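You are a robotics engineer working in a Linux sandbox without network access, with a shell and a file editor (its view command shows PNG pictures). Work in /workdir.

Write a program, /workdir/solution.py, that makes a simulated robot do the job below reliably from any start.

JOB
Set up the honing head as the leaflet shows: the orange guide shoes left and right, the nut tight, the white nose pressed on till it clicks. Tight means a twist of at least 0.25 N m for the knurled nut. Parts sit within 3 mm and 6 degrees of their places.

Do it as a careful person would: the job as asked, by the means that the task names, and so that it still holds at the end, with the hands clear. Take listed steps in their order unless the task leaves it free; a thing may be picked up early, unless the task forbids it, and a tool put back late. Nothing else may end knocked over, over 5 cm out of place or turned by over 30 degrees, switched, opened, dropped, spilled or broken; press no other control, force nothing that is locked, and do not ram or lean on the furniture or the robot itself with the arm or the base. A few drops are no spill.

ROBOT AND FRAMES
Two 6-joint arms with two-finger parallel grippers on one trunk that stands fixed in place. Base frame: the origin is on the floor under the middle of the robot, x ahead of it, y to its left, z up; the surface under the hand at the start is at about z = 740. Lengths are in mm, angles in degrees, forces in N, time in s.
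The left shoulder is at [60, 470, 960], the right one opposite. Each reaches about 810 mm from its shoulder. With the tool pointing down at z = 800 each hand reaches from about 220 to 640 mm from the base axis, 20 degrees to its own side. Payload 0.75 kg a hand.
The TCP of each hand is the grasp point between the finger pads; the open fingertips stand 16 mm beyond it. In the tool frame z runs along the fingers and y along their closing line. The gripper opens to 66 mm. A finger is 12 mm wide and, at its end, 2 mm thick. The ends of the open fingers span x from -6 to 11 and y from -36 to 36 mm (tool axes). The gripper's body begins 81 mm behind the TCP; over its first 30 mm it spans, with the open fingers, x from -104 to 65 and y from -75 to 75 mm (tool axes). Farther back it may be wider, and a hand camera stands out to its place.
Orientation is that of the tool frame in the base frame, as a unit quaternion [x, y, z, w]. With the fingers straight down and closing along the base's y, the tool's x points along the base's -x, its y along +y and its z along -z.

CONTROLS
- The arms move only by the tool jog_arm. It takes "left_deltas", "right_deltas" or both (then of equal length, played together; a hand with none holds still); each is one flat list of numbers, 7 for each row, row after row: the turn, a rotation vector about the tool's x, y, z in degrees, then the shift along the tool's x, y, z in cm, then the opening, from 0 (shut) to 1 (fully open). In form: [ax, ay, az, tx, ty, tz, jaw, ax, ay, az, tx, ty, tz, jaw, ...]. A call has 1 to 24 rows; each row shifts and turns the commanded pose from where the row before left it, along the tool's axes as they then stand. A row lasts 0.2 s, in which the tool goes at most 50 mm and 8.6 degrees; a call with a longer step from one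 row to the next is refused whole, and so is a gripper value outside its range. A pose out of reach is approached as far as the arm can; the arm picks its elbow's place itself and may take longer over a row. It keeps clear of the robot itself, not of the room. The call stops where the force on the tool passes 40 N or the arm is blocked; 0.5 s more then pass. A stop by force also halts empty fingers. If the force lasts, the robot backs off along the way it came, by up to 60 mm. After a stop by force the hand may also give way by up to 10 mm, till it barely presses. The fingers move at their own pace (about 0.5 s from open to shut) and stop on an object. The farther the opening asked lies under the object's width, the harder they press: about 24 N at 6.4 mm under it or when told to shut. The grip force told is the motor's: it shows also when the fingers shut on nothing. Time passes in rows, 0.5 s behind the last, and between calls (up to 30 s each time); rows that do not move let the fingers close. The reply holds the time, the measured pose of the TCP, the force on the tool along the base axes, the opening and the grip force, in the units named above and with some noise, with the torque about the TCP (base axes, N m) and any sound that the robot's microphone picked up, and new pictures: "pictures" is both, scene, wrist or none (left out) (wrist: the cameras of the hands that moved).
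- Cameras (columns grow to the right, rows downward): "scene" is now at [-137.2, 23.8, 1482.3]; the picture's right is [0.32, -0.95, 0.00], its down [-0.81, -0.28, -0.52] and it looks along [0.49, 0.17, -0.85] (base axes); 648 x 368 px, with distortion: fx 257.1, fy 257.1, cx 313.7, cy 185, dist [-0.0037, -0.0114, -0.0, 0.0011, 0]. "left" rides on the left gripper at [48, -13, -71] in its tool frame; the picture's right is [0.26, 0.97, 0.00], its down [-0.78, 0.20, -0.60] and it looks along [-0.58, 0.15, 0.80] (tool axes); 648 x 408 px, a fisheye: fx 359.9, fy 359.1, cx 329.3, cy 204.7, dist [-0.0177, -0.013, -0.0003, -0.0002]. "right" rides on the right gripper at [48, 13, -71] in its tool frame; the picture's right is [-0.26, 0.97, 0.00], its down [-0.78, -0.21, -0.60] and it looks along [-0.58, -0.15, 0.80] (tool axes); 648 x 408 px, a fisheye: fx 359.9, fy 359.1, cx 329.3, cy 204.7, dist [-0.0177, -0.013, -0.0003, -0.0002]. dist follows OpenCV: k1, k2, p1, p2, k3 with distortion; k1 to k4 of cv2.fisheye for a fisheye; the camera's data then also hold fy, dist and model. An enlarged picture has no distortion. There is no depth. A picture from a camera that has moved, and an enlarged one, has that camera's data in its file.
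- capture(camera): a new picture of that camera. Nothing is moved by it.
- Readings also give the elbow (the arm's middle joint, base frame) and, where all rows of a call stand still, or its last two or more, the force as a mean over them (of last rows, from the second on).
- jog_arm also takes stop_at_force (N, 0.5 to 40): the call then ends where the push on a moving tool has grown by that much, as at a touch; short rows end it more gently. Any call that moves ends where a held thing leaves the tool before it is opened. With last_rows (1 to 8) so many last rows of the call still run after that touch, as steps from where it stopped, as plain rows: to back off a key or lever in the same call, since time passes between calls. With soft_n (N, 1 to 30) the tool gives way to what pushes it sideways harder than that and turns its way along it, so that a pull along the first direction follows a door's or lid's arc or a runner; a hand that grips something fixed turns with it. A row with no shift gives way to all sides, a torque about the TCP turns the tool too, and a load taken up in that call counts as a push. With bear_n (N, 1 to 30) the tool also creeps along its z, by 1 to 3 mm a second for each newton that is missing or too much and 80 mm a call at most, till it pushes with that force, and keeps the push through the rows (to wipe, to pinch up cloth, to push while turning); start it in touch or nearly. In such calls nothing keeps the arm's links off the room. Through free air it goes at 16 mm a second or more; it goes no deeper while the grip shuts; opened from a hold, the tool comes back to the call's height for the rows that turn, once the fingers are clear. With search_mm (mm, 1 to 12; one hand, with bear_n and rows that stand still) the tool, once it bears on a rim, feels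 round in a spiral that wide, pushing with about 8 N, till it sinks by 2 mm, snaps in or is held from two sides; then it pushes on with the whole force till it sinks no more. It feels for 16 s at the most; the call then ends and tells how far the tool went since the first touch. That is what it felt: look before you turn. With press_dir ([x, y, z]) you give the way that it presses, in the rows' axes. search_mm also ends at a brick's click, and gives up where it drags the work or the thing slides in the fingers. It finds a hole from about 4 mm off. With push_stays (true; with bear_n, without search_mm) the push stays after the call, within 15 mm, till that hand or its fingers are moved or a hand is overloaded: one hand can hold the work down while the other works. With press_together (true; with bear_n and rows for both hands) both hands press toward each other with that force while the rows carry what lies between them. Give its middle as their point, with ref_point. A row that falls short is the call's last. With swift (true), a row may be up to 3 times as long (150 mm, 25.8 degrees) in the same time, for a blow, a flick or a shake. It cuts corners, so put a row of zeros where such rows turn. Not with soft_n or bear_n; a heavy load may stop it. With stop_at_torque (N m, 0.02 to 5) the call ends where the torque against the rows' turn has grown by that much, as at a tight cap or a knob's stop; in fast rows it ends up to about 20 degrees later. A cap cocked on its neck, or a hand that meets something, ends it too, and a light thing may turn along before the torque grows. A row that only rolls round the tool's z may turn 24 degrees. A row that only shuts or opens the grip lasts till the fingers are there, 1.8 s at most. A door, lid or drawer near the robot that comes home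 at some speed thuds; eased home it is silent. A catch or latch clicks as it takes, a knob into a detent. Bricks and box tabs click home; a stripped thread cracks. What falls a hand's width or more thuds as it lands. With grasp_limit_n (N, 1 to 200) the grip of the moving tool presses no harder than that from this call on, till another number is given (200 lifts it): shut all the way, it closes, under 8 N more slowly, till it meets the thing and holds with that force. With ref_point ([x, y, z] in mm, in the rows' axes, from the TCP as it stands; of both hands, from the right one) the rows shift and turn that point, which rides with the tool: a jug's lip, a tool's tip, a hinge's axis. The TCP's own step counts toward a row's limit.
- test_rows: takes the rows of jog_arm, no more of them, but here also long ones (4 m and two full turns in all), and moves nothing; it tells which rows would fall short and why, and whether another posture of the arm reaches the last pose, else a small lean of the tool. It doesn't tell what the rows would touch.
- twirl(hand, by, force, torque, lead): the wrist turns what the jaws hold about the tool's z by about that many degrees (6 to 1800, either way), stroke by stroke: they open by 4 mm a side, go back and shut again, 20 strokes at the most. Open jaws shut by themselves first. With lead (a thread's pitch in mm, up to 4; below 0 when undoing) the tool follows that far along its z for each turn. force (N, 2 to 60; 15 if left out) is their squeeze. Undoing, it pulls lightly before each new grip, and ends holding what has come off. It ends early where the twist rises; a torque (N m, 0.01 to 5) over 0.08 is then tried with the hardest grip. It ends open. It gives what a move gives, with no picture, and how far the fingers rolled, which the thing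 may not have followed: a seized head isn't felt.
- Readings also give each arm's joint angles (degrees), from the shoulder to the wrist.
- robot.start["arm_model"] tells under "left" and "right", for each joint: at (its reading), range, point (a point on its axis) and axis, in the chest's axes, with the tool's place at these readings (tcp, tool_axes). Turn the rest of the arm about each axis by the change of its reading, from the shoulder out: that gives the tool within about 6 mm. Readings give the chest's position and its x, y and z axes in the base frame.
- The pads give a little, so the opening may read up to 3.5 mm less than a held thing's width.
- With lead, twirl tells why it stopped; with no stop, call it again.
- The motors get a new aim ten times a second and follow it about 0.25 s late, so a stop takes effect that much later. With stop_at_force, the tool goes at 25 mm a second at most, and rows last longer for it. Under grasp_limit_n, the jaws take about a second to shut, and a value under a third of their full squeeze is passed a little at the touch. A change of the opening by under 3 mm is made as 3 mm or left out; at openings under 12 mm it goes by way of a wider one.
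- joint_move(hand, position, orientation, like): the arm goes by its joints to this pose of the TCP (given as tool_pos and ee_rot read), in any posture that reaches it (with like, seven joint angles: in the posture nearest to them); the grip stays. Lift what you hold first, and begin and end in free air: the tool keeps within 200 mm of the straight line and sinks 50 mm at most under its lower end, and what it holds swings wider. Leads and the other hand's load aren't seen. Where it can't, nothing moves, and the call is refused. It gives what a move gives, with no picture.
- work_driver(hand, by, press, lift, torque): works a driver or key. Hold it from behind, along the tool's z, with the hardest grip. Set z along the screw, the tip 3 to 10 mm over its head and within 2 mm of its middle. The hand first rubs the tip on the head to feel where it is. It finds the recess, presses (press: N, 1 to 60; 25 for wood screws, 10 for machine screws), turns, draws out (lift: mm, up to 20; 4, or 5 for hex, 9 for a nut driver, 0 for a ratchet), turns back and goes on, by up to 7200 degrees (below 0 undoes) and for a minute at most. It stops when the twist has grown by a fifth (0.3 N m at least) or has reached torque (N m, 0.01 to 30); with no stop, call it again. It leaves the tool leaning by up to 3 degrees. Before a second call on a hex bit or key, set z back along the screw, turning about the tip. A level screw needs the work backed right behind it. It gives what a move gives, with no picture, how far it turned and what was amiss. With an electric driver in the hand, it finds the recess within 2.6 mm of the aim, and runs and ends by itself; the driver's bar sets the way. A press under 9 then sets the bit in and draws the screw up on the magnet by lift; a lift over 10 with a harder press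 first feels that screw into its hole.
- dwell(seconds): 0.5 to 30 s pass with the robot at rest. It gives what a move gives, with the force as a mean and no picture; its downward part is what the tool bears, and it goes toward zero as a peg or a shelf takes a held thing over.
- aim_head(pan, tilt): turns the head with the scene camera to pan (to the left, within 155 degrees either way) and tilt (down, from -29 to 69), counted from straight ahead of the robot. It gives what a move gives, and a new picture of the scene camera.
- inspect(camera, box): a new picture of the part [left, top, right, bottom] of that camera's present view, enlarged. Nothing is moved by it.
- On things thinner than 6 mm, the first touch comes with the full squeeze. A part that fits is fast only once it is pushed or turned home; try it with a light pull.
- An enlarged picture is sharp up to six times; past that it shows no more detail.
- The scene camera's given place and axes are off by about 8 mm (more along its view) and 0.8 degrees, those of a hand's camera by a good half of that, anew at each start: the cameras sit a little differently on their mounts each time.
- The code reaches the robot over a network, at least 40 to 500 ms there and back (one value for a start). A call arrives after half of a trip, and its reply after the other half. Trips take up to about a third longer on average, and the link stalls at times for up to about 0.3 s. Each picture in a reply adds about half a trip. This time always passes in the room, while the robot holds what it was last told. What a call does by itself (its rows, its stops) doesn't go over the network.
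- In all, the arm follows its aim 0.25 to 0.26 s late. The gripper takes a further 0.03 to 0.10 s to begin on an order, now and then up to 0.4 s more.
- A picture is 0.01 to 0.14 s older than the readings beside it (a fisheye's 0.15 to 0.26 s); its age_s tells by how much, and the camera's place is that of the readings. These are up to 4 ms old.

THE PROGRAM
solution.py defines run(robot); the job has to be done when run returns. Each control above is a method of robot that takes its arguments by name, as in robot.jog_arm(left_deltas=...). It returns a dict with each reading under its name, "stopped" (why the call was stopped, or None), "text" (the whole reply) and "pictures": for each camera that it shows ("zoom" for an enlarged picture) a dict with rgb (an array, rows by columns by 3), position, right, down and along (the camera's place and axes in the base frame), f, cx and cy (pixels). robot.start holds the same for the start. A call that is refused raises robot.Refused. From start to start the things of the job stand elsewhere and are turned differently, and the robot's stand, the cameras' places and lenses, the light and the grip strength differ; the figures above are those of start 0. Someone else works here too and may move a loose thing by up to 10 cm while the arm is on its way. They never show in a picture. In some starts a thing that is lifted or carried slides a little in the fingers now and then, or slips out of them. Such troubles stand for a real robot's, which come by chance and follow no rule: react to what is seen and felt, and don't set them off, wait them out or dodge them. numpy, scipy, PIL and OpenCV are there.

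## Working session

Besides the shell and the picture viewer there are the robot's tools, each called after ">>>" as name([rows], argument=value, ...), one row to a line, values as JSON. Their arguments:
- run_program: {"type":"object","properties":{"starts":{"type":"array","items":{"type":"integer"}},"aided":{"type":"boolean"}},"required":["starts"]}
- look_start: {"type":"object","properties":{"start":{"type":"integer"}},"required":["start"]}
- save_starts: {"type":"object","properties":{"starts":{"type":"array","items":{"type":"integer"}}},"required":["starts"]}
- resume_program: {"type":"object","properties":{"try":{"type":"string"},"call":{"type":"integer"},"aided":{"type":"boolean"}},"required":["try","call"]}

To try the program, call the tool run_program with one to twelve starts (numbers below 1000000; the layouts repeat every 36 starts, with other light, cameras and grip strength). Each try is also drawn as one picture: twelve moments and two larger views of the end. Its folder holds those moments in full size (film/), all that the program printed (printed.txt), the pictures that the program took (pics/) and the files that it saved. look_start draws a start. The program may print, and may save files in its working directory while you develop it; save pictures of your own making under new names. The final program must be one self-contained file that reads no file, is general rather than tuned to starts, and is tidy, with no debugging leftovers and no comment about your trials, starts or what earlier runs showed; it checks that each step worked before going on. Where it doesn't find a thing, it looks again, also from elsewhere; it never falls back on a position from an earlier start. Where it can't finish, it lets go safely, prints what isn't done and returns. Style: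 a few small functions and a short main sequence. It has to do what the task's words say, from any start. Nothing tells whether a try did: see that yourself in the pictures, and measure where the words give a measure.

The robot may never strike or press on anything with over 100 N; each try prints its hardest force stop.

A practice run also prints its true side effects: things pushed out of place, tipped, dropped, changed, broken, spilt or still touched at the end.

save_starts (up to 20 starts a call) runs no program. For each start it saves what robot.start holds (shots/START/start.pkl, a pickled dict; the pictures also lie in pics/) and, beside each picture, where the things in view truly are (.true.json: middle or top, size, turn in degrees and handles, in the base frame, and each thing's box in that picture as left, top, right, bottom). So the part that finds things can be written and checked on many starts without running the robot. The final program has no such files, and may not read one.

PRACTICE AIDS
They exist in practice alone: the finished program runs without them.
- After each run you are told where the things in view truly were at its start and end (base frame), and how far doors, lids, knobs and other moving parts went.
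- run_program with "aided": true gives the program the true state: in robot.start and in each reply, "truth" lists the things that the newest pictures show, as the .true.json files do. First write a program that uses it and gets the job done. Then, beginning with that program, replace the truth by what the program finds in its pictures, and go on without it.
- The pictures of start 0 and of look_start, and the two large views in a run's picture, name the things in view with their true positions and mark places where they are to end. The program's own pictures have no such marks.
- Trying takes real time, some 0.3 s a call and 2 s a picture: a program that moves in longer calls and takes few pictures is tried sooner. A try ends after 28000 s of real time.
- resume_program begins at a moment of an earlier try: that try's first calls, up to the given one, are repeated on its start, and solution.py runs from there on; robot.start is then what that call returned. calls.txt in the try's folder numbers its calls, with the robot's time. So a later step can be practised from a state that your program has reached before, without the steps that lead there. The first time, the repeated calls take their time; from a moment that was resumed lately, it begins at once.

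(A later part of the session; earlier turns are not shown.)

```bash
cd /workdir && cat mk.sh && wc -l kin.py vis.py shapes.py arm.py part.py cell.py work.py && cat arm.py
```

```text
#!/bin/bash
# ./mk.sh            -> final build;  ./mk.sh dbg.py [eN.py] -> dev build
cd /workdir; cat kin.py vis.py shapes.py arm.py part.py cell.py work.py "$@" > solution.py; cd v; python3 -c "import runpy;runpy.run_path(\"../solution.py\")"
   92 kin.py
  327 vis.py
  116 shapes.py
  307 arm.py
  200 part.py
  222 cell.py
  368 work.py
 1632 total


PLAY = np.radians([0.28, 0.85, 0.5, 0.1, 0.13, 0.32])
JITTER = np.radians([0.08, 0.13, 0.22, 0.25, 0.25, 0.25])
MOUNT = shift(2, 0, 16.3)
TOUCH = 5.5
BEARING = -40
SCATTER = np.r_[np.zeros((1, 3)), np.random.default_rng(0).normal(size=(1500, 3))]


class Trouble(Exception):
    """A step didn't work."""


class Stopped(Trouble):
    """The robot ended a move early."""


def rows_between(A, B, stride):
    way = gap(A, B)
    n = int(max(size(way[:3]) / stride, np.degrees(size(way[3:])) / 8)) + 1
    return [moved(A, way * (i + 1) / n) for i in range(n)]


class Arm:
    """One arm. Poses are true poses of the hand: the point midway between the fingertips."""

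    JOINTS = [0, 1, 3, 4, 5, 6]

    def __init__(self, robot, side):
        self.robot, self.side = robot, side
        model, chest = robot.start["arm_model"][side], np.array(robot.start["chest position"])
        self.rest = np.array(model["at"])[self.JOINTS]
        self.limits = np.array(model["range"])[self.JOINTS]
        self.points = np.array(model["point"])[self.JOINTS] + chest
        self.axes = np.array(model["axis"])[self.JOINTS]
        self.tool = pose(ortho(np.array(model["tool_axes"]).T), model["tcp"] + chest)
        self.shoulder = self.points[1]
        self.heard = []
        self.note(robot.start)
        self.lens = robot.start["pictures"][side]
        self.wrist = inv(camera_pose(self.lens)) @ self.read
        self.eye = inv(self.wrist @ MOUNT)
        self.command, self.slack, self.jaw = self.read, np.zeros(6), 66.0
        self.bias = np.zeros(12)
        self.doubt = np.diag(np.r_[np.radians([1, 1, 1, 2, 2.5, 4]), 10, 10, 6, np.radians([1, 1, 1])] ** 2)
        self.last_sight, self.held = self.read, None

    def note(self, reply):
        self.reply = reply
        self.read = pose(Rotation.from_quat(reply[self.side + "_ee_rot"]).as_matrix(),
                         reply[self.side + "_tool_pos"])
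        self.joints = np.array(reply[self.side + "_joint angles"])[self.JOINTS]
        self.width = reply[self.side + "_grip_width"]
        self.heard += [line for line in reply["text"].splitlines() if line.startswith("heard")]
        self.push = (reply.get(self.side + "_mean force") or reply[self.side + "_wrist_force"])[2]
        self.roll_torque = -self.read[:3, 2] @ reply[self.side + "_moment"]

    def forward(self, joints):
        """The hand's pose by the arm's model, and how it changes with each joint."""
        T, axes, points = np.eye(4), [], []
        for axis, point, angle in zip(self.axes, self.points, np.radians(joints - self.rest)):
            axes.append(T[:3, :3] @ axis)
            points.append(apply(T, point))
            T = T @ twist(np.r_[0, 0, 0, axis * angle], point)
        T = T @ self.tool @ MOUNT
        return T, np.c_[np.cross(axes, T[:3, 3] - points), axes].T

    def solve(self, goal, joints):
        """Joint angles for a hand pose, and by how many degrees they keep off limits and singularities."""
        scale = np.array([1, 1, 1, 200, 200, 200])
        for _ in range(30):
            T, J = self.forward(joints)
            miss, J = gap(T, goal) * scale, J * scale[:, None]
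            if size(miss) < 0.1:
                room = np.minimum(joints - self.limits[:, 0], self.limits[:, 1] - joints).min()
                return joints, min(room, joints[2] - 21, joints[4] - 8)
            step = np.degrees(np.linalg.solve(J.T @ J + 4 * np.eye(6), J.T @ miss))
            joints = np.clip(joints + step * min(1, 20 / np.abs(step).max()), *self.limits.T)
        return joints, -size(miss) - 20

    def posture(self, goal):
        """Like solve, but whatever the arm's present posture."""
        goal = shift(*-self.bias[6:9]) @ goal
        way = goal[:3, 3] - 216 * goal[:3, 2] - self.shoulder
        if size(way) > 612:
            return self.joints, 612 - size(way) - 20
        waist = self.rest[0] + self.axes[0, 2] * (heading(way) - heading(self.points[4] - self.shoulder))
        roll = (heading(goal[:, 1]) - 90 - heading(way) + 180) % 360 - 180
        return self.solve(goal, np.array([waist, 35, 75, 0, 60, -roll * self.axes[0, 2]]))

    def room(self, *goals):
        """By how many degrees the joints keep off limits and singularities at all these poses."""
        return min(self.posture(goal)[1] for goal in goals)

    def detour(self, A, B):
        """Poses to pass on a wide turn from A to B, so that each joint goes the way that it can."""
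        a, b = self.posture(A)[0], self.posture(B)[0]
        if np.abs(a - b).max() < 100 and size(gap(A, B)[3:]) < 1.8:
            return []
        poses = [(self.forward(a + t * (b - a))[0], A[2, 3] + t * (B[2, 3] - A[2, 3])) for t in (0.25, 0.5, 0.75)]
        return [self.within_reach(shift(z=z - T[2, 3]) @ T) for T, z in poses]

    def within_reach(self, goal):
        """The goal, drawn toward the shoulder as far as the arm needs."""
        inward = np.r_[polar(5, heading(self.shoulder - goal[:3, 3]))[0], 0]
        while size(goal[:3, 3] - 216 * goal[:3, 2] - self.bias[6:9] - self.shoulder) > 592 and size((goal[:3, 3] - self.shoulder)[:2]) > 300:
            goal = shift(*inward) @ goal
        return goal

    def slopes(self, joints):
        return np.c_[self.forward(joints)[1], np.eye(6)]

    @property
    def hand(self):
        return moved(self.read @ MOUNT, self.slopes(self.joints) @ self.bias)

    def reading_for(self, goal):
        """What the motors read when the hand truly is at goal."""
        joints = self.solve(goal, self.joints)[0]
        return moved(goal, -self.slopes(joints) @ self.bias) @ inv(MOUNT)

    def jog(self, path, hold=2, **options):
        """Send the commanded tool through the given poses, a row each, and keep track of the joints' play."""
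        joints, hand, poses = self.joints, self.read @ MOUNT, [self.command] + path
        steps = np.array([gap(A, B) for A, B in zip(poses, path)] + [np.zeros(6)] * hold)
        rows = [[*np.degrees(step[3:] @ T[:3, :3]), *step[:3] @ T[:3, :3] / 10, self.jaw / 66]
                for step, T in zip(steps, poses + poses[-1:] * hold)]
        for first in range(0, len(rows), 24):
            deltas = np.round(rows[first:first + 24], 5).ravel().tolist()
            try:
                self.note(self.robot.jog_arm(**{self.side + "_deltas": deltas}, **options))
            except self.robot.Refused as refusal:
                raise Trouble(f"a move of the {self.side} hand was refused: {refusal}") from refusal
            if self.reply["stopped"]:
                self.command, self.slack = self.read, np.zeros(6)
                raise Stopped(self.reply["stopped"])
        J = self.forward(self.joints)[1]
        turns = [np.linalg.solve(J, gap(A @ MOUNT, B @ MOUNT)) for A, B in zip(poses, path)]
        if np.abs(steps[:, 3:]).max() < 1e-6 and np.abs(steps).sum() < 40:
            turned = np.radians(self.joints - joints)
            turned += np.linalg.pinv(J[:3]) @ (gap(hand, self.read @ MOUNT)[:3] - J[:3] @ turned)
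            lag = self.slack + sum(turns) - turned
            sure = (turned * np.sign(lag) > JITTER) | (np.abs(lag) > PLAY)
            self.slack = lag - 0.7 * sure * (lag - np.sign(lag) * PLAY)
            self.command = poses[-1]
        else:
            for turn in turns:
                self.slack = np.clip(self.slack + turn, -PLAY, PLAY)
            self.command = self.ideal()
        return self.reply

    def ideal(self):
        return moved(self.read @ MOUNT, self.forward(self.joints)[1] @ self.slack) @ inv(MOUNT)

    def line(self, target, stride):
        path, joints = rows_between(self.command, target, stride), self.joints
        for T in path:
            joints, room = self.solve(T @ MOUNT, joints)
            if room < -6:
                raise Trouble(f"the {self.side} hand can't reach {T[:3, 3].round()}")
        return path

    def move(self, goal, stride=35, hold=2):
        """Go straight to a pose through free air, to within a few millimetres."""
        self.command, goal = self.ideal(), self.reading_for(goal) @ MOUNT
        J = self.forward(self.solve(goal, self.joints)[0])[1]
        turns = np.linalg.solve(J, gap(self.read @ MOUNT, goal))
        slack = np.clip(self.slack + 8 * turns, -PLAY, PLAY)
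        return self.jog(self.line(moved(goal, J @ slack) @ inv(MOUNT), stride), hold)

    def untwist(self):
        """If the wrist has got straight or bent over, bring it round by its joints, high in free air."""
        if self.joints[4] < 8:
            goal = self.within_reach(aim(heading(self.hand[:3, 3] - self.shoulder), 0, [*self.hand[:2, 3], TABLE + 250]))
            like, tool = np.insert(self.posture(goal)[0], 2, 0), goal @ inv(MOUNT)
            with suppress(self.robot.Refused):
                self.note(self.robot.joint_move(hand=self.side, position=tool[:3, 3].tolist(), like=like.tolist(),
                                                orientation=Rotation.from_matrix(tool[:3, :3]).as_quat().tolist()))
            self.command, self.slack = self.read, np.zeros(6)

    def sweep(self, goals, **options):
        """Go through poses that lie a row apart."""
        self.command, path = self.ideal(), []
        joints, slack, last = self.joints, self.slack, self.read @ MOUNT
        for goal in goals:
            goal = self.reading_for(goal) @ MOUNT
            joints = self.solve(goal, joints)[0]
            J = self.forward(joints)[1]
            slack = np.clip(slack + 2 * np.linalg.solve(J, gap(last, goal)), -PLAY, PLAY)
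            path.append(moved(goal, J @ slack) @ inv(MOUNT))
            last = goal
        steps = zip([self.command] + path, path)
        return self.jog([T for A, B in steps for T in rows_between(A, B, 35)], **options)

    def creep(self, way, point=(0, 0, 0)):
        """Shift a point that rides with the hand by a short way, allowing for the joints' play."""
        J = self.forward(self.joints)[1]
        effect = J[:3] + np.cross(J[3:].T, self.hand[:3, :3] @ point).T
        drive, step = np.linalg.inv(J)[:, :3], np.array(way, float)
        for radius in (10, 4, 1.5, 0.5, 0.15):
            steps = step + radius * SCATTER
            lag, cost = self.slack + steps @ drive.T, 0.001 * (steps ** 2).sum(1)
            cost += 0.15 * (np.degrees(steps @ drive[2]) ** 2)
            for doubt, weight in ((-0.4, 0.3), (-0.1, 1), (0.2, 0.1)):
                far = PLAY * (1 + doubt)
                turns = lag - np.clip(lag, -np.where(self.slack > 0, far, PLAY), np.where(self.slack > 0, PLAY, far))
                cost += weight * ((turns @ effect.T - way) ** 2 @ [1, 1, 0.3])
            step = steps[np.argmin(cost)]
        self.jog([shift(*step * part) @ self.command for part in (0.5, 1)])

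    def miss(self, goal, point):
        return apply(goal, point) - apply(self.hand, point)

    def settle(self, goal, across=1.0, height=1.5, point=(0, 0, 0)):
        """Bring a point that rides with the hand to where goal has it, through free air."""
        for _ in range(8):
            miss = self.miss(goal, point)
            if size(miss[:2]) < across and abs(miss[2]) < height:
                return True
            if self.push > TOUCH:
                break
            self.creep(miss, point)
        return False

    def lower(self, goal, stride, point=(0, 0, 0), force=TOUCH):
        """Sink to the goal's height, keeping over it; False if something holds the hand up before."""
        for _ in range(int(12 - 1.5 * self.miss(goal, point)[2] / stride)):
            miss = self.miss(goal, point)
            if miss[2] > -0.8:
                return True
            if self.push > force:
                break
            self.creep([*np.clip(miss[:2], -2, 2), np.clip(miss[2], -stride, -1.5)], point)
        return False

    def rise(self, goal, stride):
        """Rise to the goal's height, keeping under it."""
        for _ in range(12):
            miss = self.miss(goal, (0, 0, 0))
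            if miss[2] > 1.5:
                self.creep([*np.clip(miss[:2], -2, 2), min(miss[2], stride)])

    def unload(self):
        """Take back the push that the hand has built up."""
        for _ in range(4):
            if self.push > TOUCH - 1:
                self.jog(rows_between(self.command, shift(z=1.6 * (self.push - 1)) @ self.command, 30))

    def grip(self, width, force=200):
        self.jaw = width
        self.jog([], 1, grasp_limit_n=force)

    def picture(self, points, margin):
        """An enlarged picture of some points and of what lies within margin (mm) of them."""
        v = apply(inv(self.hand @ self.eye), points)
        off = np.arctan2(np.hypot(v[:, :1], v[:, 1:2]), v[:, 2:])
        pixels = [self.lens["cx"], self.lens["cy"]] + self.lens["f"] * off * unit(v[:, :2])
        border = self.lens["f"] * margin / np.linalg.norm(v, axis=1, keepdims=True)
        frame = np.array([648, 408])
        low = np.clip((pixels - border).min(0), 0, frame - 60)
        high = np.clip((pixels + border).max(0), low + 60, frame)
        box = [int(x) for x in (*low, *high)]
        picture = Picture(self.robot.inspect(camera=self.side, box=box)["pictures"]["zoom"])
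        self.read = picture.T @ self.wrist
        picture.T = self.hand @ self.eye
        picture.cover = [(fingers_shape(self.width), self.hand)]
        return picture

    def calibrate(self):
        """Find where the camera sits, from how it sees the fingertips."""
        for width, turn in ((30, 0), (40, 30), (22, -60), (34, 15)):
            self.grip(width)
            self.move(self.hand @ spin(turn))
            picture = self.picture(apply(self.hand, [[0, 0, -10]]), 36)
            (fingers, hand), picture.cover = picture.cover[0], []
            guesses = [shift(*depth * picture.T[:3, 2]) @ hand for depth in (-8, 0, 8)]
            seen, score = best(locate([picture], fingers, T, T[:3, 3], belief(6, 0.5), 18) for T in guesses)
            if score > 0.7:
                self.eye = inv(seen) @ picture.T
                return
        raise Trouble(f"the {self.side} camera doesn't make out its fingers")

    def sight(self, picture, shape, place, others=()):
        """Learn from a fixed thing in a new picture where the hand truly is; corrects the picture too."""
        way = gap(self.last_sight, self.read)
        far = min(1, size(way[:3]) / 250 + size(way[3:]) / 2 + 0.04)
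        doubt = self.doubt + np.diag(np.r_[np.zeros(6), [5 * far] * 3, [np.radians(0.7 * far)] * 3] ** 2)
        H, hand = self.slopes(self.joints), self.hand
        spread = H @ doubt @ H.T
        radius, angle = (2.5 * np.sqrt(np.diag(spread)[k:k + 3].max()) for k in (0, 3))
        turns = (0, -4, 4, -8, 8) if angle > 0.08 else (0,)
        for depths in ((0,), (-radius / 2, 0, radius / 2)):
            seen, score = locate([picture], shape, place, hand[:3, 3], np.linalg.inv(spread),
                                 np.clip(radius, 2 + 3 * len(depths), 40), others, turns, depths)
            if score > 0.62:
                break
        if score < 0.5:
            return False
        gain = doubt @ H.T @ np.linalg.inv(spread)
        self.bias = self.bias + gain @ gap(hand, place @ inv(seen) @ hand)
        self.doubt = doubt - gain @ (spread - np.linalg.inv(belief(0.3, 0.2))) @ gain.T
        self.last_sight = self.read
        change = place @ inv(seen)
        picture.T = change @ picture.T
        picture.cover[0] = (picture.cover[0][0], change @ hand)
        return True
```

```bash
cd /workdir && cat work.py
```

```text
UPRIGHT_TILTS = (25, 30, 35), (0, 10, 18, 40, 45, 50, 55, -10, -20, -30, -40, -45)
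FLAT_TILTS = (65, 75, 90, 105, 120, 130, -55, -65, -75, -90, -105, -120, -130)
COCKED = 7
TIGHT, FIRM = 0.35, 0.55  # N m as read, of which about 0.1 is the joints' friction


def survey(cell):
    """Find the fixtures and the parts, and where the hands' cameras truly are."""
    for arm in cell.arms:
        cell.park(arm)
        arm.calibrate()
    for view in HEAD_VIEWS:
        picture = cell.overview(*view)
        fixtures = [search(picture, shape, range(-2 * step, 3 * step, step))
                    for shape, step in ((STAND, 10), (RACK, 5), (HOLDER, 10))]
        if all(T is not None for T in fixtures):
            break
    else:
        raise Trouble("the stand, the rack and the holder aren't all found")
    cell.stand, cell.rack, cell.holder = fixtures
    face = [(-9.3, y, z) for y in (-2, 0, 2) for z in (30, 40, 50)]
    pockets = sorted((cell.rack @ shift(y=y, z=4) for y in POCKETS),
                     key=lambda T: -np.divide(*picture.colour(apply(T, face))[:2]))
    holes = [cell.holder @ shift(y=y, z=4) @ spin(89) for y in HOLES[::-1]]
    for part, T in zip(cell.parts[1:], pockets + holes):
        part.pose = part.home = T
    for view in HEAD_VIEWS:
        cell.scan(view)
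        if all(part.pose is not None for part in cell.parts):
            break
    else:
        raise Trouble("the rings, the nut and the nose aren't all found")
    cell.travel(cell.left, cell.beside(BEARING, 38, 20, 215))
    cell.vantage([cell.left.hand])
    for arm in cell.arms:
        cell.view(arm, apply(cell.stand, [[0, 0, 30], [0, 0, 110]]))


def pick(cell, arm, part, grip):
    """Take a part, looking at it again and again as the hand comes nearer."""
    cell.park(cell.other(arm))
    arm.jaw = part.opening(grip)
    cell.travel(arm, part.pose @ grip @ shift(z=-90))
    slotted = lean(part.twins(part.pose)[0]) < 35 and any(
        apart(part.shape, part.pose, *thing) < 0 for thing in ((RACK, cell.rack), (HOLDER, cell.holder)))
    sighted = cell.orient(arm, part.middle)
    cell.look(arm, part, 8 if slotted and sighted else 25)
    arm.move(part.pose @ grip @ shift(z=-36))
    cell.look(arm, part, 6)
    arm.move(shift(z=10) @ part.pose @ grip)
    arm.settle(shift(z=9) @ part.pose @ grip, 1.2, 3)
    arm.lower(part.pose @ grip, 3.5)
    cell.look(arm, part, 4)
    arm.settle(part.pose @ grip, 1.0, 1.5)
    held = inv(arm.hand) @ part.pose
    arm.grip(0)
    if not -4.5 < arm.width - part.across(grip) < 1.5:
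        raise Trouble(f"the fingers missed the {part.name}")
    arm.held = held
    if slotted:
        arm.rise(shift(z=30) @ arm.hand, 6)
    arm.move(shift(z=20 if slotted else 35) @ arm.hand, stride=8)
    if not cell.look_held(arm, part):
        raise Trouble(f"the {part.name} isn't seen in the fingers")


def release(arm, opening):
    arm.unload()
    arm.grip(opening)
    arm.held = None
    arm.rise(shift(z=12) @ arm.hand, 6)
    arm.move(shift(z=40) @ arm.hand, 15)


def over(cell, part, z, held=None):
    """The left hand's pose that holds the part over its seat, at a height over the table."""
    grip = inv(cell.left.held if held is None else held)
    T = cell.stand @ shift(z=z - part.seat[2, 3]) @ part.seat
    if part.round:
        T = T @ spin(BEARING - heading((T @ grip)[:, 2]))
    return T @ grip


def seat_grips(cell, part):
    """The grips with which the left hand can bring the part to its seat."""
    def room(grip):
        return min(10, cell.left.room(*[over(cell, part, part.entry + z, inv(grip)) for z in (35, 0, -25)]))
    if part.round:
        return [part.grip(turn, 30) for turn in range(0, 360, 15)]
    grips = [part.grip(turn, tilt) for turn in range(0, 360, 90) for tilt in (25, 30, 35, 40)]
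    return [max(grips, key=lambda grip: room(grip) + 0.1 * lean(grip))]


def easiest(cell, part, T, tilts):
    """The arm, the pose of the part and the grip that get at it most easily, and how easily."""
    ways = [(arm, twin, grip) for twin in part.twins(T) for grip in part.grips(twin, tilts) for arm in cell.arms
            if tilts is FLAT_TILTS or PALM.lowest(grip) > 12.5]
    return max(((way, cell.ease(way[0], part, *way[1:]) + 0.05 * (lean(way[2]) - 150)) for way in ways),
               key=lambda pair: pair[1], default=(None, -200))


def free_place(cell, arm, part):
    """Where an arm can stand the part that it holds for the left hand to take; failing that, lay it for a better grip.

    Gives the pose in which the part is let go, in which a squat one may lean, and that in which it comes to rest.
    """
    grip, grips = inv(arm.held), seat_grips(cell, part)
    roll = heading(grip[:, 2]) if part.round else 90 * round(heading(grip[:, 2]) / 90)
    spots = sorted(product(range(280, 480, 25), range(-270, 131, 25)), key=lambda xy: size(np.subtract(xy, (370, -20))))
    spots = [np.r_[xy, TABLE] for xy in spots
             if min(apart(part.shape, shift(*xy, TABLE), *thing) for thing in cell.things(part)) > 40]
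    for slope, places, next_ease in ((0, spots, lambda T: max(cell.ease(cell.left, part, T, g) for g in grips)),
                                     (90, spots[::4], lambda T: easiest(cell, part, T, (50, -45))[1]),
                                     (90, spots, lambda T: 20)):
        extra = np.clip(150 - lean(grip) - slope, 0, 12 if slope else 35) * (part.shape.height < 30)
        for place in places:
            ways = [[part.resting(spin(yaw) @ pitch(slope + more) @ spin(-roll), place) for more in (extra, 0)]
                    for yaw in range(0, 360, 15)]
            ways = [(way, cell.ease(arm, part, way[0], grip)) for way in ways if lean(way[0] @ grip) > 121]
            way, ease = best((way, min(ease, next_ease(way[1]))) for way, ease in ways if ease > 6)
            if ease > 6:
                return way
    raise Trouble(f"there is no free place for the {part.name}")


def set_down(cell, arm, part):
    """Put the part that is in the hand on the table, at a free place."""
    cell.park(cell.other(arm))
    place, rest = free_place(cell, arm, part)
    cell.travel(arm, shift(z=25) @ place @ inv(arm.held), part)
    cell.look_held(arm, part)
    goal = place @ inv(arm.held)
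    arm.move(shift(z=10) @ goal)
    if arm.lower(shift(z=-18) @ goal, 2.5, arm.held[:3, 3]):
        raise Trouble(f"the table isn't felt under the {part.name}")
    part.pose = shift(*gap(place, arm.hand @ arm.held)[:2]) @ rest
    release(arm, part.opening(inv(arm.held), 10))


def fetch(cell, part):
    """Get the part into the left hand, after standing it where that hand can take it if need be."""
    grips = seat_grips(cell, part)
    for _ in range(5):
        T = part.pose = part.twins(part.pose)[0]
        grip, ease = best((grip, cell.ease(cell.left, part, T, grip) - 0.02 * abs(heading((T @ grip)[:, 2]) - BEARING))
                          for grip in grips)
        if ease > 3 and lean(T) < 15:
            return pick(cell, cell.left, part, grip)
        ways = []
        for tilts in (*UPRIGHT_TILTS, FLAT_TILTS):
            ways.append(easiest(cell, part, T, tilts))
            if ways[-1][1] > 2:
                break
        way, ease = best(ways)
        if ease < -10:
            break
        arm, part.pose, grip = way
        pick(cell, arm, part, grip)
        set_down(cell, arm, part)
    raise Trouble(f"the hands can't get at the {part.name}")


def thread(cell, part):
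    """Bring the part that is in the left hand over its seat, and its lower end down past the rim.

    A ring that cocks on the rim is left there: it drops home when it is let go, or else is taken anew.
    """
    left, entry, nudge = cell.left, part.entry, shift()
    top = max([NECK_TOP] + [other.seat[2, 3] + other.shape.height for other in cell.parts if other.seated])
    off_neck = shift(*3 * unit(cell.stand[:3, :2] @ part.seat[:2, 3]))
    cell.travel(left, off_neck @ over(cell, part, top + 20), part)
    cell.vantage([over(cell, part, entry + z) for z in (50, 0, -35)])
    cell.watch(part)
    for attempt in range(10):
        if left.room(over(cell, part, entry + 10), over(cell, part, entry - 5)) < 0:
            raise Trouble(f"the {part.name} has swung too far in the fingers")
        left.move(off_neck @ over(cell, part, np.clip(part.pose[2, 3] - TABLE + 5, entry + 9, top + 12)))
        left.lower(off_neck @ over(cell, part, entry + 7), 6, apply(left.held, part.tip))
        cell.watch(part)
        tip = apply(left.held, part.tip)
        left.settle(nudge @ over(cell, part, entry + 6), 1.5, 3, tip)
        left.lower(nudge @ over(cell, part, entry + 2), 3, tip)
        left.settle(nudge @ over(cell, part, entry + 1.8), 0.35, 1.3, tip)
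        left.lower(nudge @ over(cell, part, entry - 5.5), 2.5, tip)
        cell.watch(part)
        off = apply(part.pose, part.tip) - apply(cell.stand @ part.seat, part.tip)
        if lean(part.pose) > COCKED:
            if part.ring:
                return
        elif size(off[:2]) < 2.5 and off[2] + part.seat[2, 3] < entry - 3:
            return
        nudge = shift(*polar(0.15 * attempt, 137 * attempt)[0] - 0.6 * unit(off[:2]))
    raise Trouble(f"the {part.name} doesn't go in")


def let_down(cell, part):
    """Lower the threaded part as far as the fingers can go along, and let it go."""
    left = cell.left
    opening = part.opening(inv(left.held), 5)
    lowest = THREAD_TOP - 1 if part.shape is NUT else part.seat[2, 3] + 1
    depth = next((z for z in np.arange(lowest, part.entry) if cell.clearance(over(cell, part, z), opening, part) > 2.5),
                 part.entry)
    if lean(part.pose) < COCKED:
        left.lower(over(cell, part, depth), 6, apply(left.held, part.tip), 10)
    release(left, opening)


def inspect_seat(cell, part):
    """Look from two sides how far over its seat the part stands; None if it isn't there."""
    left, aside = cell.left, cell.beside(BEARING, 80, 20, 185)
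    left.jaw = 66
    if size(left.hand[:3, 3] - aside[:3, 3]) > 150:
        cell.travel(left, aside)
    else:
        left.move(aside)
    if size((cell.right.hand - cell.stand)[:2, 3]) > 230:
        cell.vantage([shift(z=z) @ cell.beside(BEARING, 0, 25, 110) for z in (-60, 0, 80)] + [aside])
    return cell.height_over_seat(part, cell.arms)


def press(cell, part, force):
    """Push the part down by its top, with the edge of the shut fingertips."""
    left, edge = cell.left, [5, 0, 0]
    top = apply(part.pose, part.shape.cloud[part.shape.cloud[:, 2] > part.shape.height - 0.3])
    points = top[::5] if part.ring else [top.mean(0)]
    goals = [aim(BEARING, 25, point) @ shift(*np.negative(edge)) for point in points]
    goal = max(goals, key=lambda T: T[2, 3] + 10 * min(cell.clearance(T, 0, part) - 1, 0))
    left.grip(0)
    cell.travel(left, shift(z=14) @ goal)
    cell.view(left, [goal[:3, 3]])
    left.settle(shift(z=4) @ goal, 0.8, 2, edge)
    left.lower(shift(z=-4) @ goal, 2.5, edge)
    left.jog([], 20, bear_n=force, soft_n=3, press_dir=(-left.read[2, :3]).tolist())
    left.jog(rows_between(left.command, shift(z=40 + 2 * force) @ left.command, 15))
    left.move(shift(z=max(0, TABLE + 200 - left.hand[2, 3])) @ left.hand)


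def wrench(arm, way):
    """Turn on a seated nut in small steps along the way; gives the greatest twist that is felt."""
    peak = 0
    for A, B in zip(way, way[1:]):
        arm.jog([arm.reading_for(B) @ inv(arm.reading_for(A)) @ arm.command])
        peak = max(peak, arm.roll_torque)
        if peak > FIRM:
            break
    return peak


def tighten(cell, nut):
    """Run the nut down its thread, a quarter turn with each grip, and pull it tight; twice if the fingers slip."""
    left, z, stiff, twists = cell.left, THREAD_TOP, False, [0]

    def arc(start, end, step):
        return [cell.beside(azimuth, 0, 32, z + 5.5) for azimuth in np.arange(start, end + step / 2, step)]
    cell.park(cell.right)
    left.jaw = 54
    cell.travel(left, shift(z=15) @ arc(5, 5, 1)[0])
    for stroke in range(30):
        height = cell.height_over_seat(nut, [left])
        if height is not None:
            z = np.clip(RING_TOP + height + 0.3, RING_TOP, z + 0.3)
        left.settle(arc(5, 5, 1)[0], 1.5, 1.5)
        left.grip(0)
        if abs(left.width - nut.width) > 4:
            raise Trouble("the fingers missed the nut")
        if z < RING_TOP + 1.5 and (stiff or stroke > 19):
            twists.append(wrench(left, arc(5, -47, -4)))
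        else:
            try:
                left.sweep(arc(-2.5, -85, -7.5), stop_at_torque=0.3)
                stiff = False
            except Stopped:
                stiff = True
        left.grip(54)
        if twists[-1] > FIRM or min(twists[-2:]) > TIGHT:
            left.move(shift(z=70) @ left.hand, 15)
            return
        left.sweep(arc(heading(left.hand[:, 2]) + 7.5, 0, 7.5) + arc(5, 5, 1))
    raise Trouble("the nut doesn't get tight")


def drive_home(cell, part):
    """Press a threaded part down if it stands too high; True once it is seen home. The nut is home on its thread."""
    limit = 2.2 + (THREAD_TOP - RING_TOP if part.shape is NUT else 0)
    for force in (20, 25, 30, None) if part.shape is NOSE else (5, 10, 15, None):
        height = inspect_seat(cell, part)
        if height is None or lean(part.pose) > COCKED or height > part.entry - part.seat[2, 3] - 3:
            break
        clicked = any("snap" in sound or "click" in sound for sound in cell.left.heard)
        if height < limit and (clicked or part.shape is not NOSE):
            return True
        if force:
            press(cell, part, force)
    return False


def let_go(cell, part):
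    """Put down what a hand still holds, and draw the hands up."""
    def holds(arm):
        return arm.held is not None and abs(arm.width - part.across(inv(arm.held))) < 6
    for arm in cell.arms:
        try:
            if arm.held is not None:
                part.pose = arm.hand @ arm.held
                arm.jog([], 3)
            if holds(arm):
                set_down(cell, arm, part)
        except Trouble:
            if holds(arm):
                arm.lower(shift(z=TABLE - arm.hand[2, 3]) @ arm.hand, 6)
        arm.held = None
        arm.grip(min(66, arm.width + 12))
        arm.jog(rows_between(arm.command, shift(z=max(0, TABLE + 190 - arm.hand[2, 3])) @ arm.command, 20))
        arm.untwist()


def recover(cell, part):
    """After a slip or a miss, see where the part has got to; True if it is home on the stand."""
    let_go(cell, part)
    last, hidden = part.pose, part.shape is SPRING
    by_stand = size((part.middle - cell.stand[:3, 3])[:2]) < 60
    if by_stand and not hidden and inspect_seat(cell, part) is not None:
        return drive_home(cell, part)
    part.pose = last
    if cell.find(part):
        return False
    if by_stand and hidden:
        return True
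    raise Trouble(f"the {part.name} isn't found")


def mount(cell, part):
    """Put one part in its place. The spring can't be seen there; the cone's height tells that it is in."""
    cell.before = cell.scan()
    for attempt in range(14):
        try:
            if attempt == 0 or not recover(cell, part):
                fetch(cell, part)
                cell.left.heard.clear()
                thread(cell, part)
                let_down(cell, part)
                if part.shape is not SPRING and not drive_home(cell, part):
                    raise Trouble(f"the {part.name} isn't home")
            if part.shape is NUT:
                tighten(cell, part)
            part.pose, part.seated = cell.stand @ part.seat, True
            return
        except Trouble as trouble:
            print(f"At the {part.name}: {trouble}.")
    let_go(cell, part)
    raise Trouble(f"the {part.name} can't be put in its place")


def run(robot):
    cell = Cell(robot)
    try:
        survey(cell)
        for part in cell.parts:
            mount(cell, part)
    except Trouble as trouble:
        print(f"Giving up: {trouble}.")
    missing = [part.name for part in cell.parts if not part.seated]
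    print("Not fitted: " + ", ".join(missing) if missing else "The honing head is set up.")
    for arm in cell.arms:
        with suppress(Trouble):
            cell.park(arm)
```

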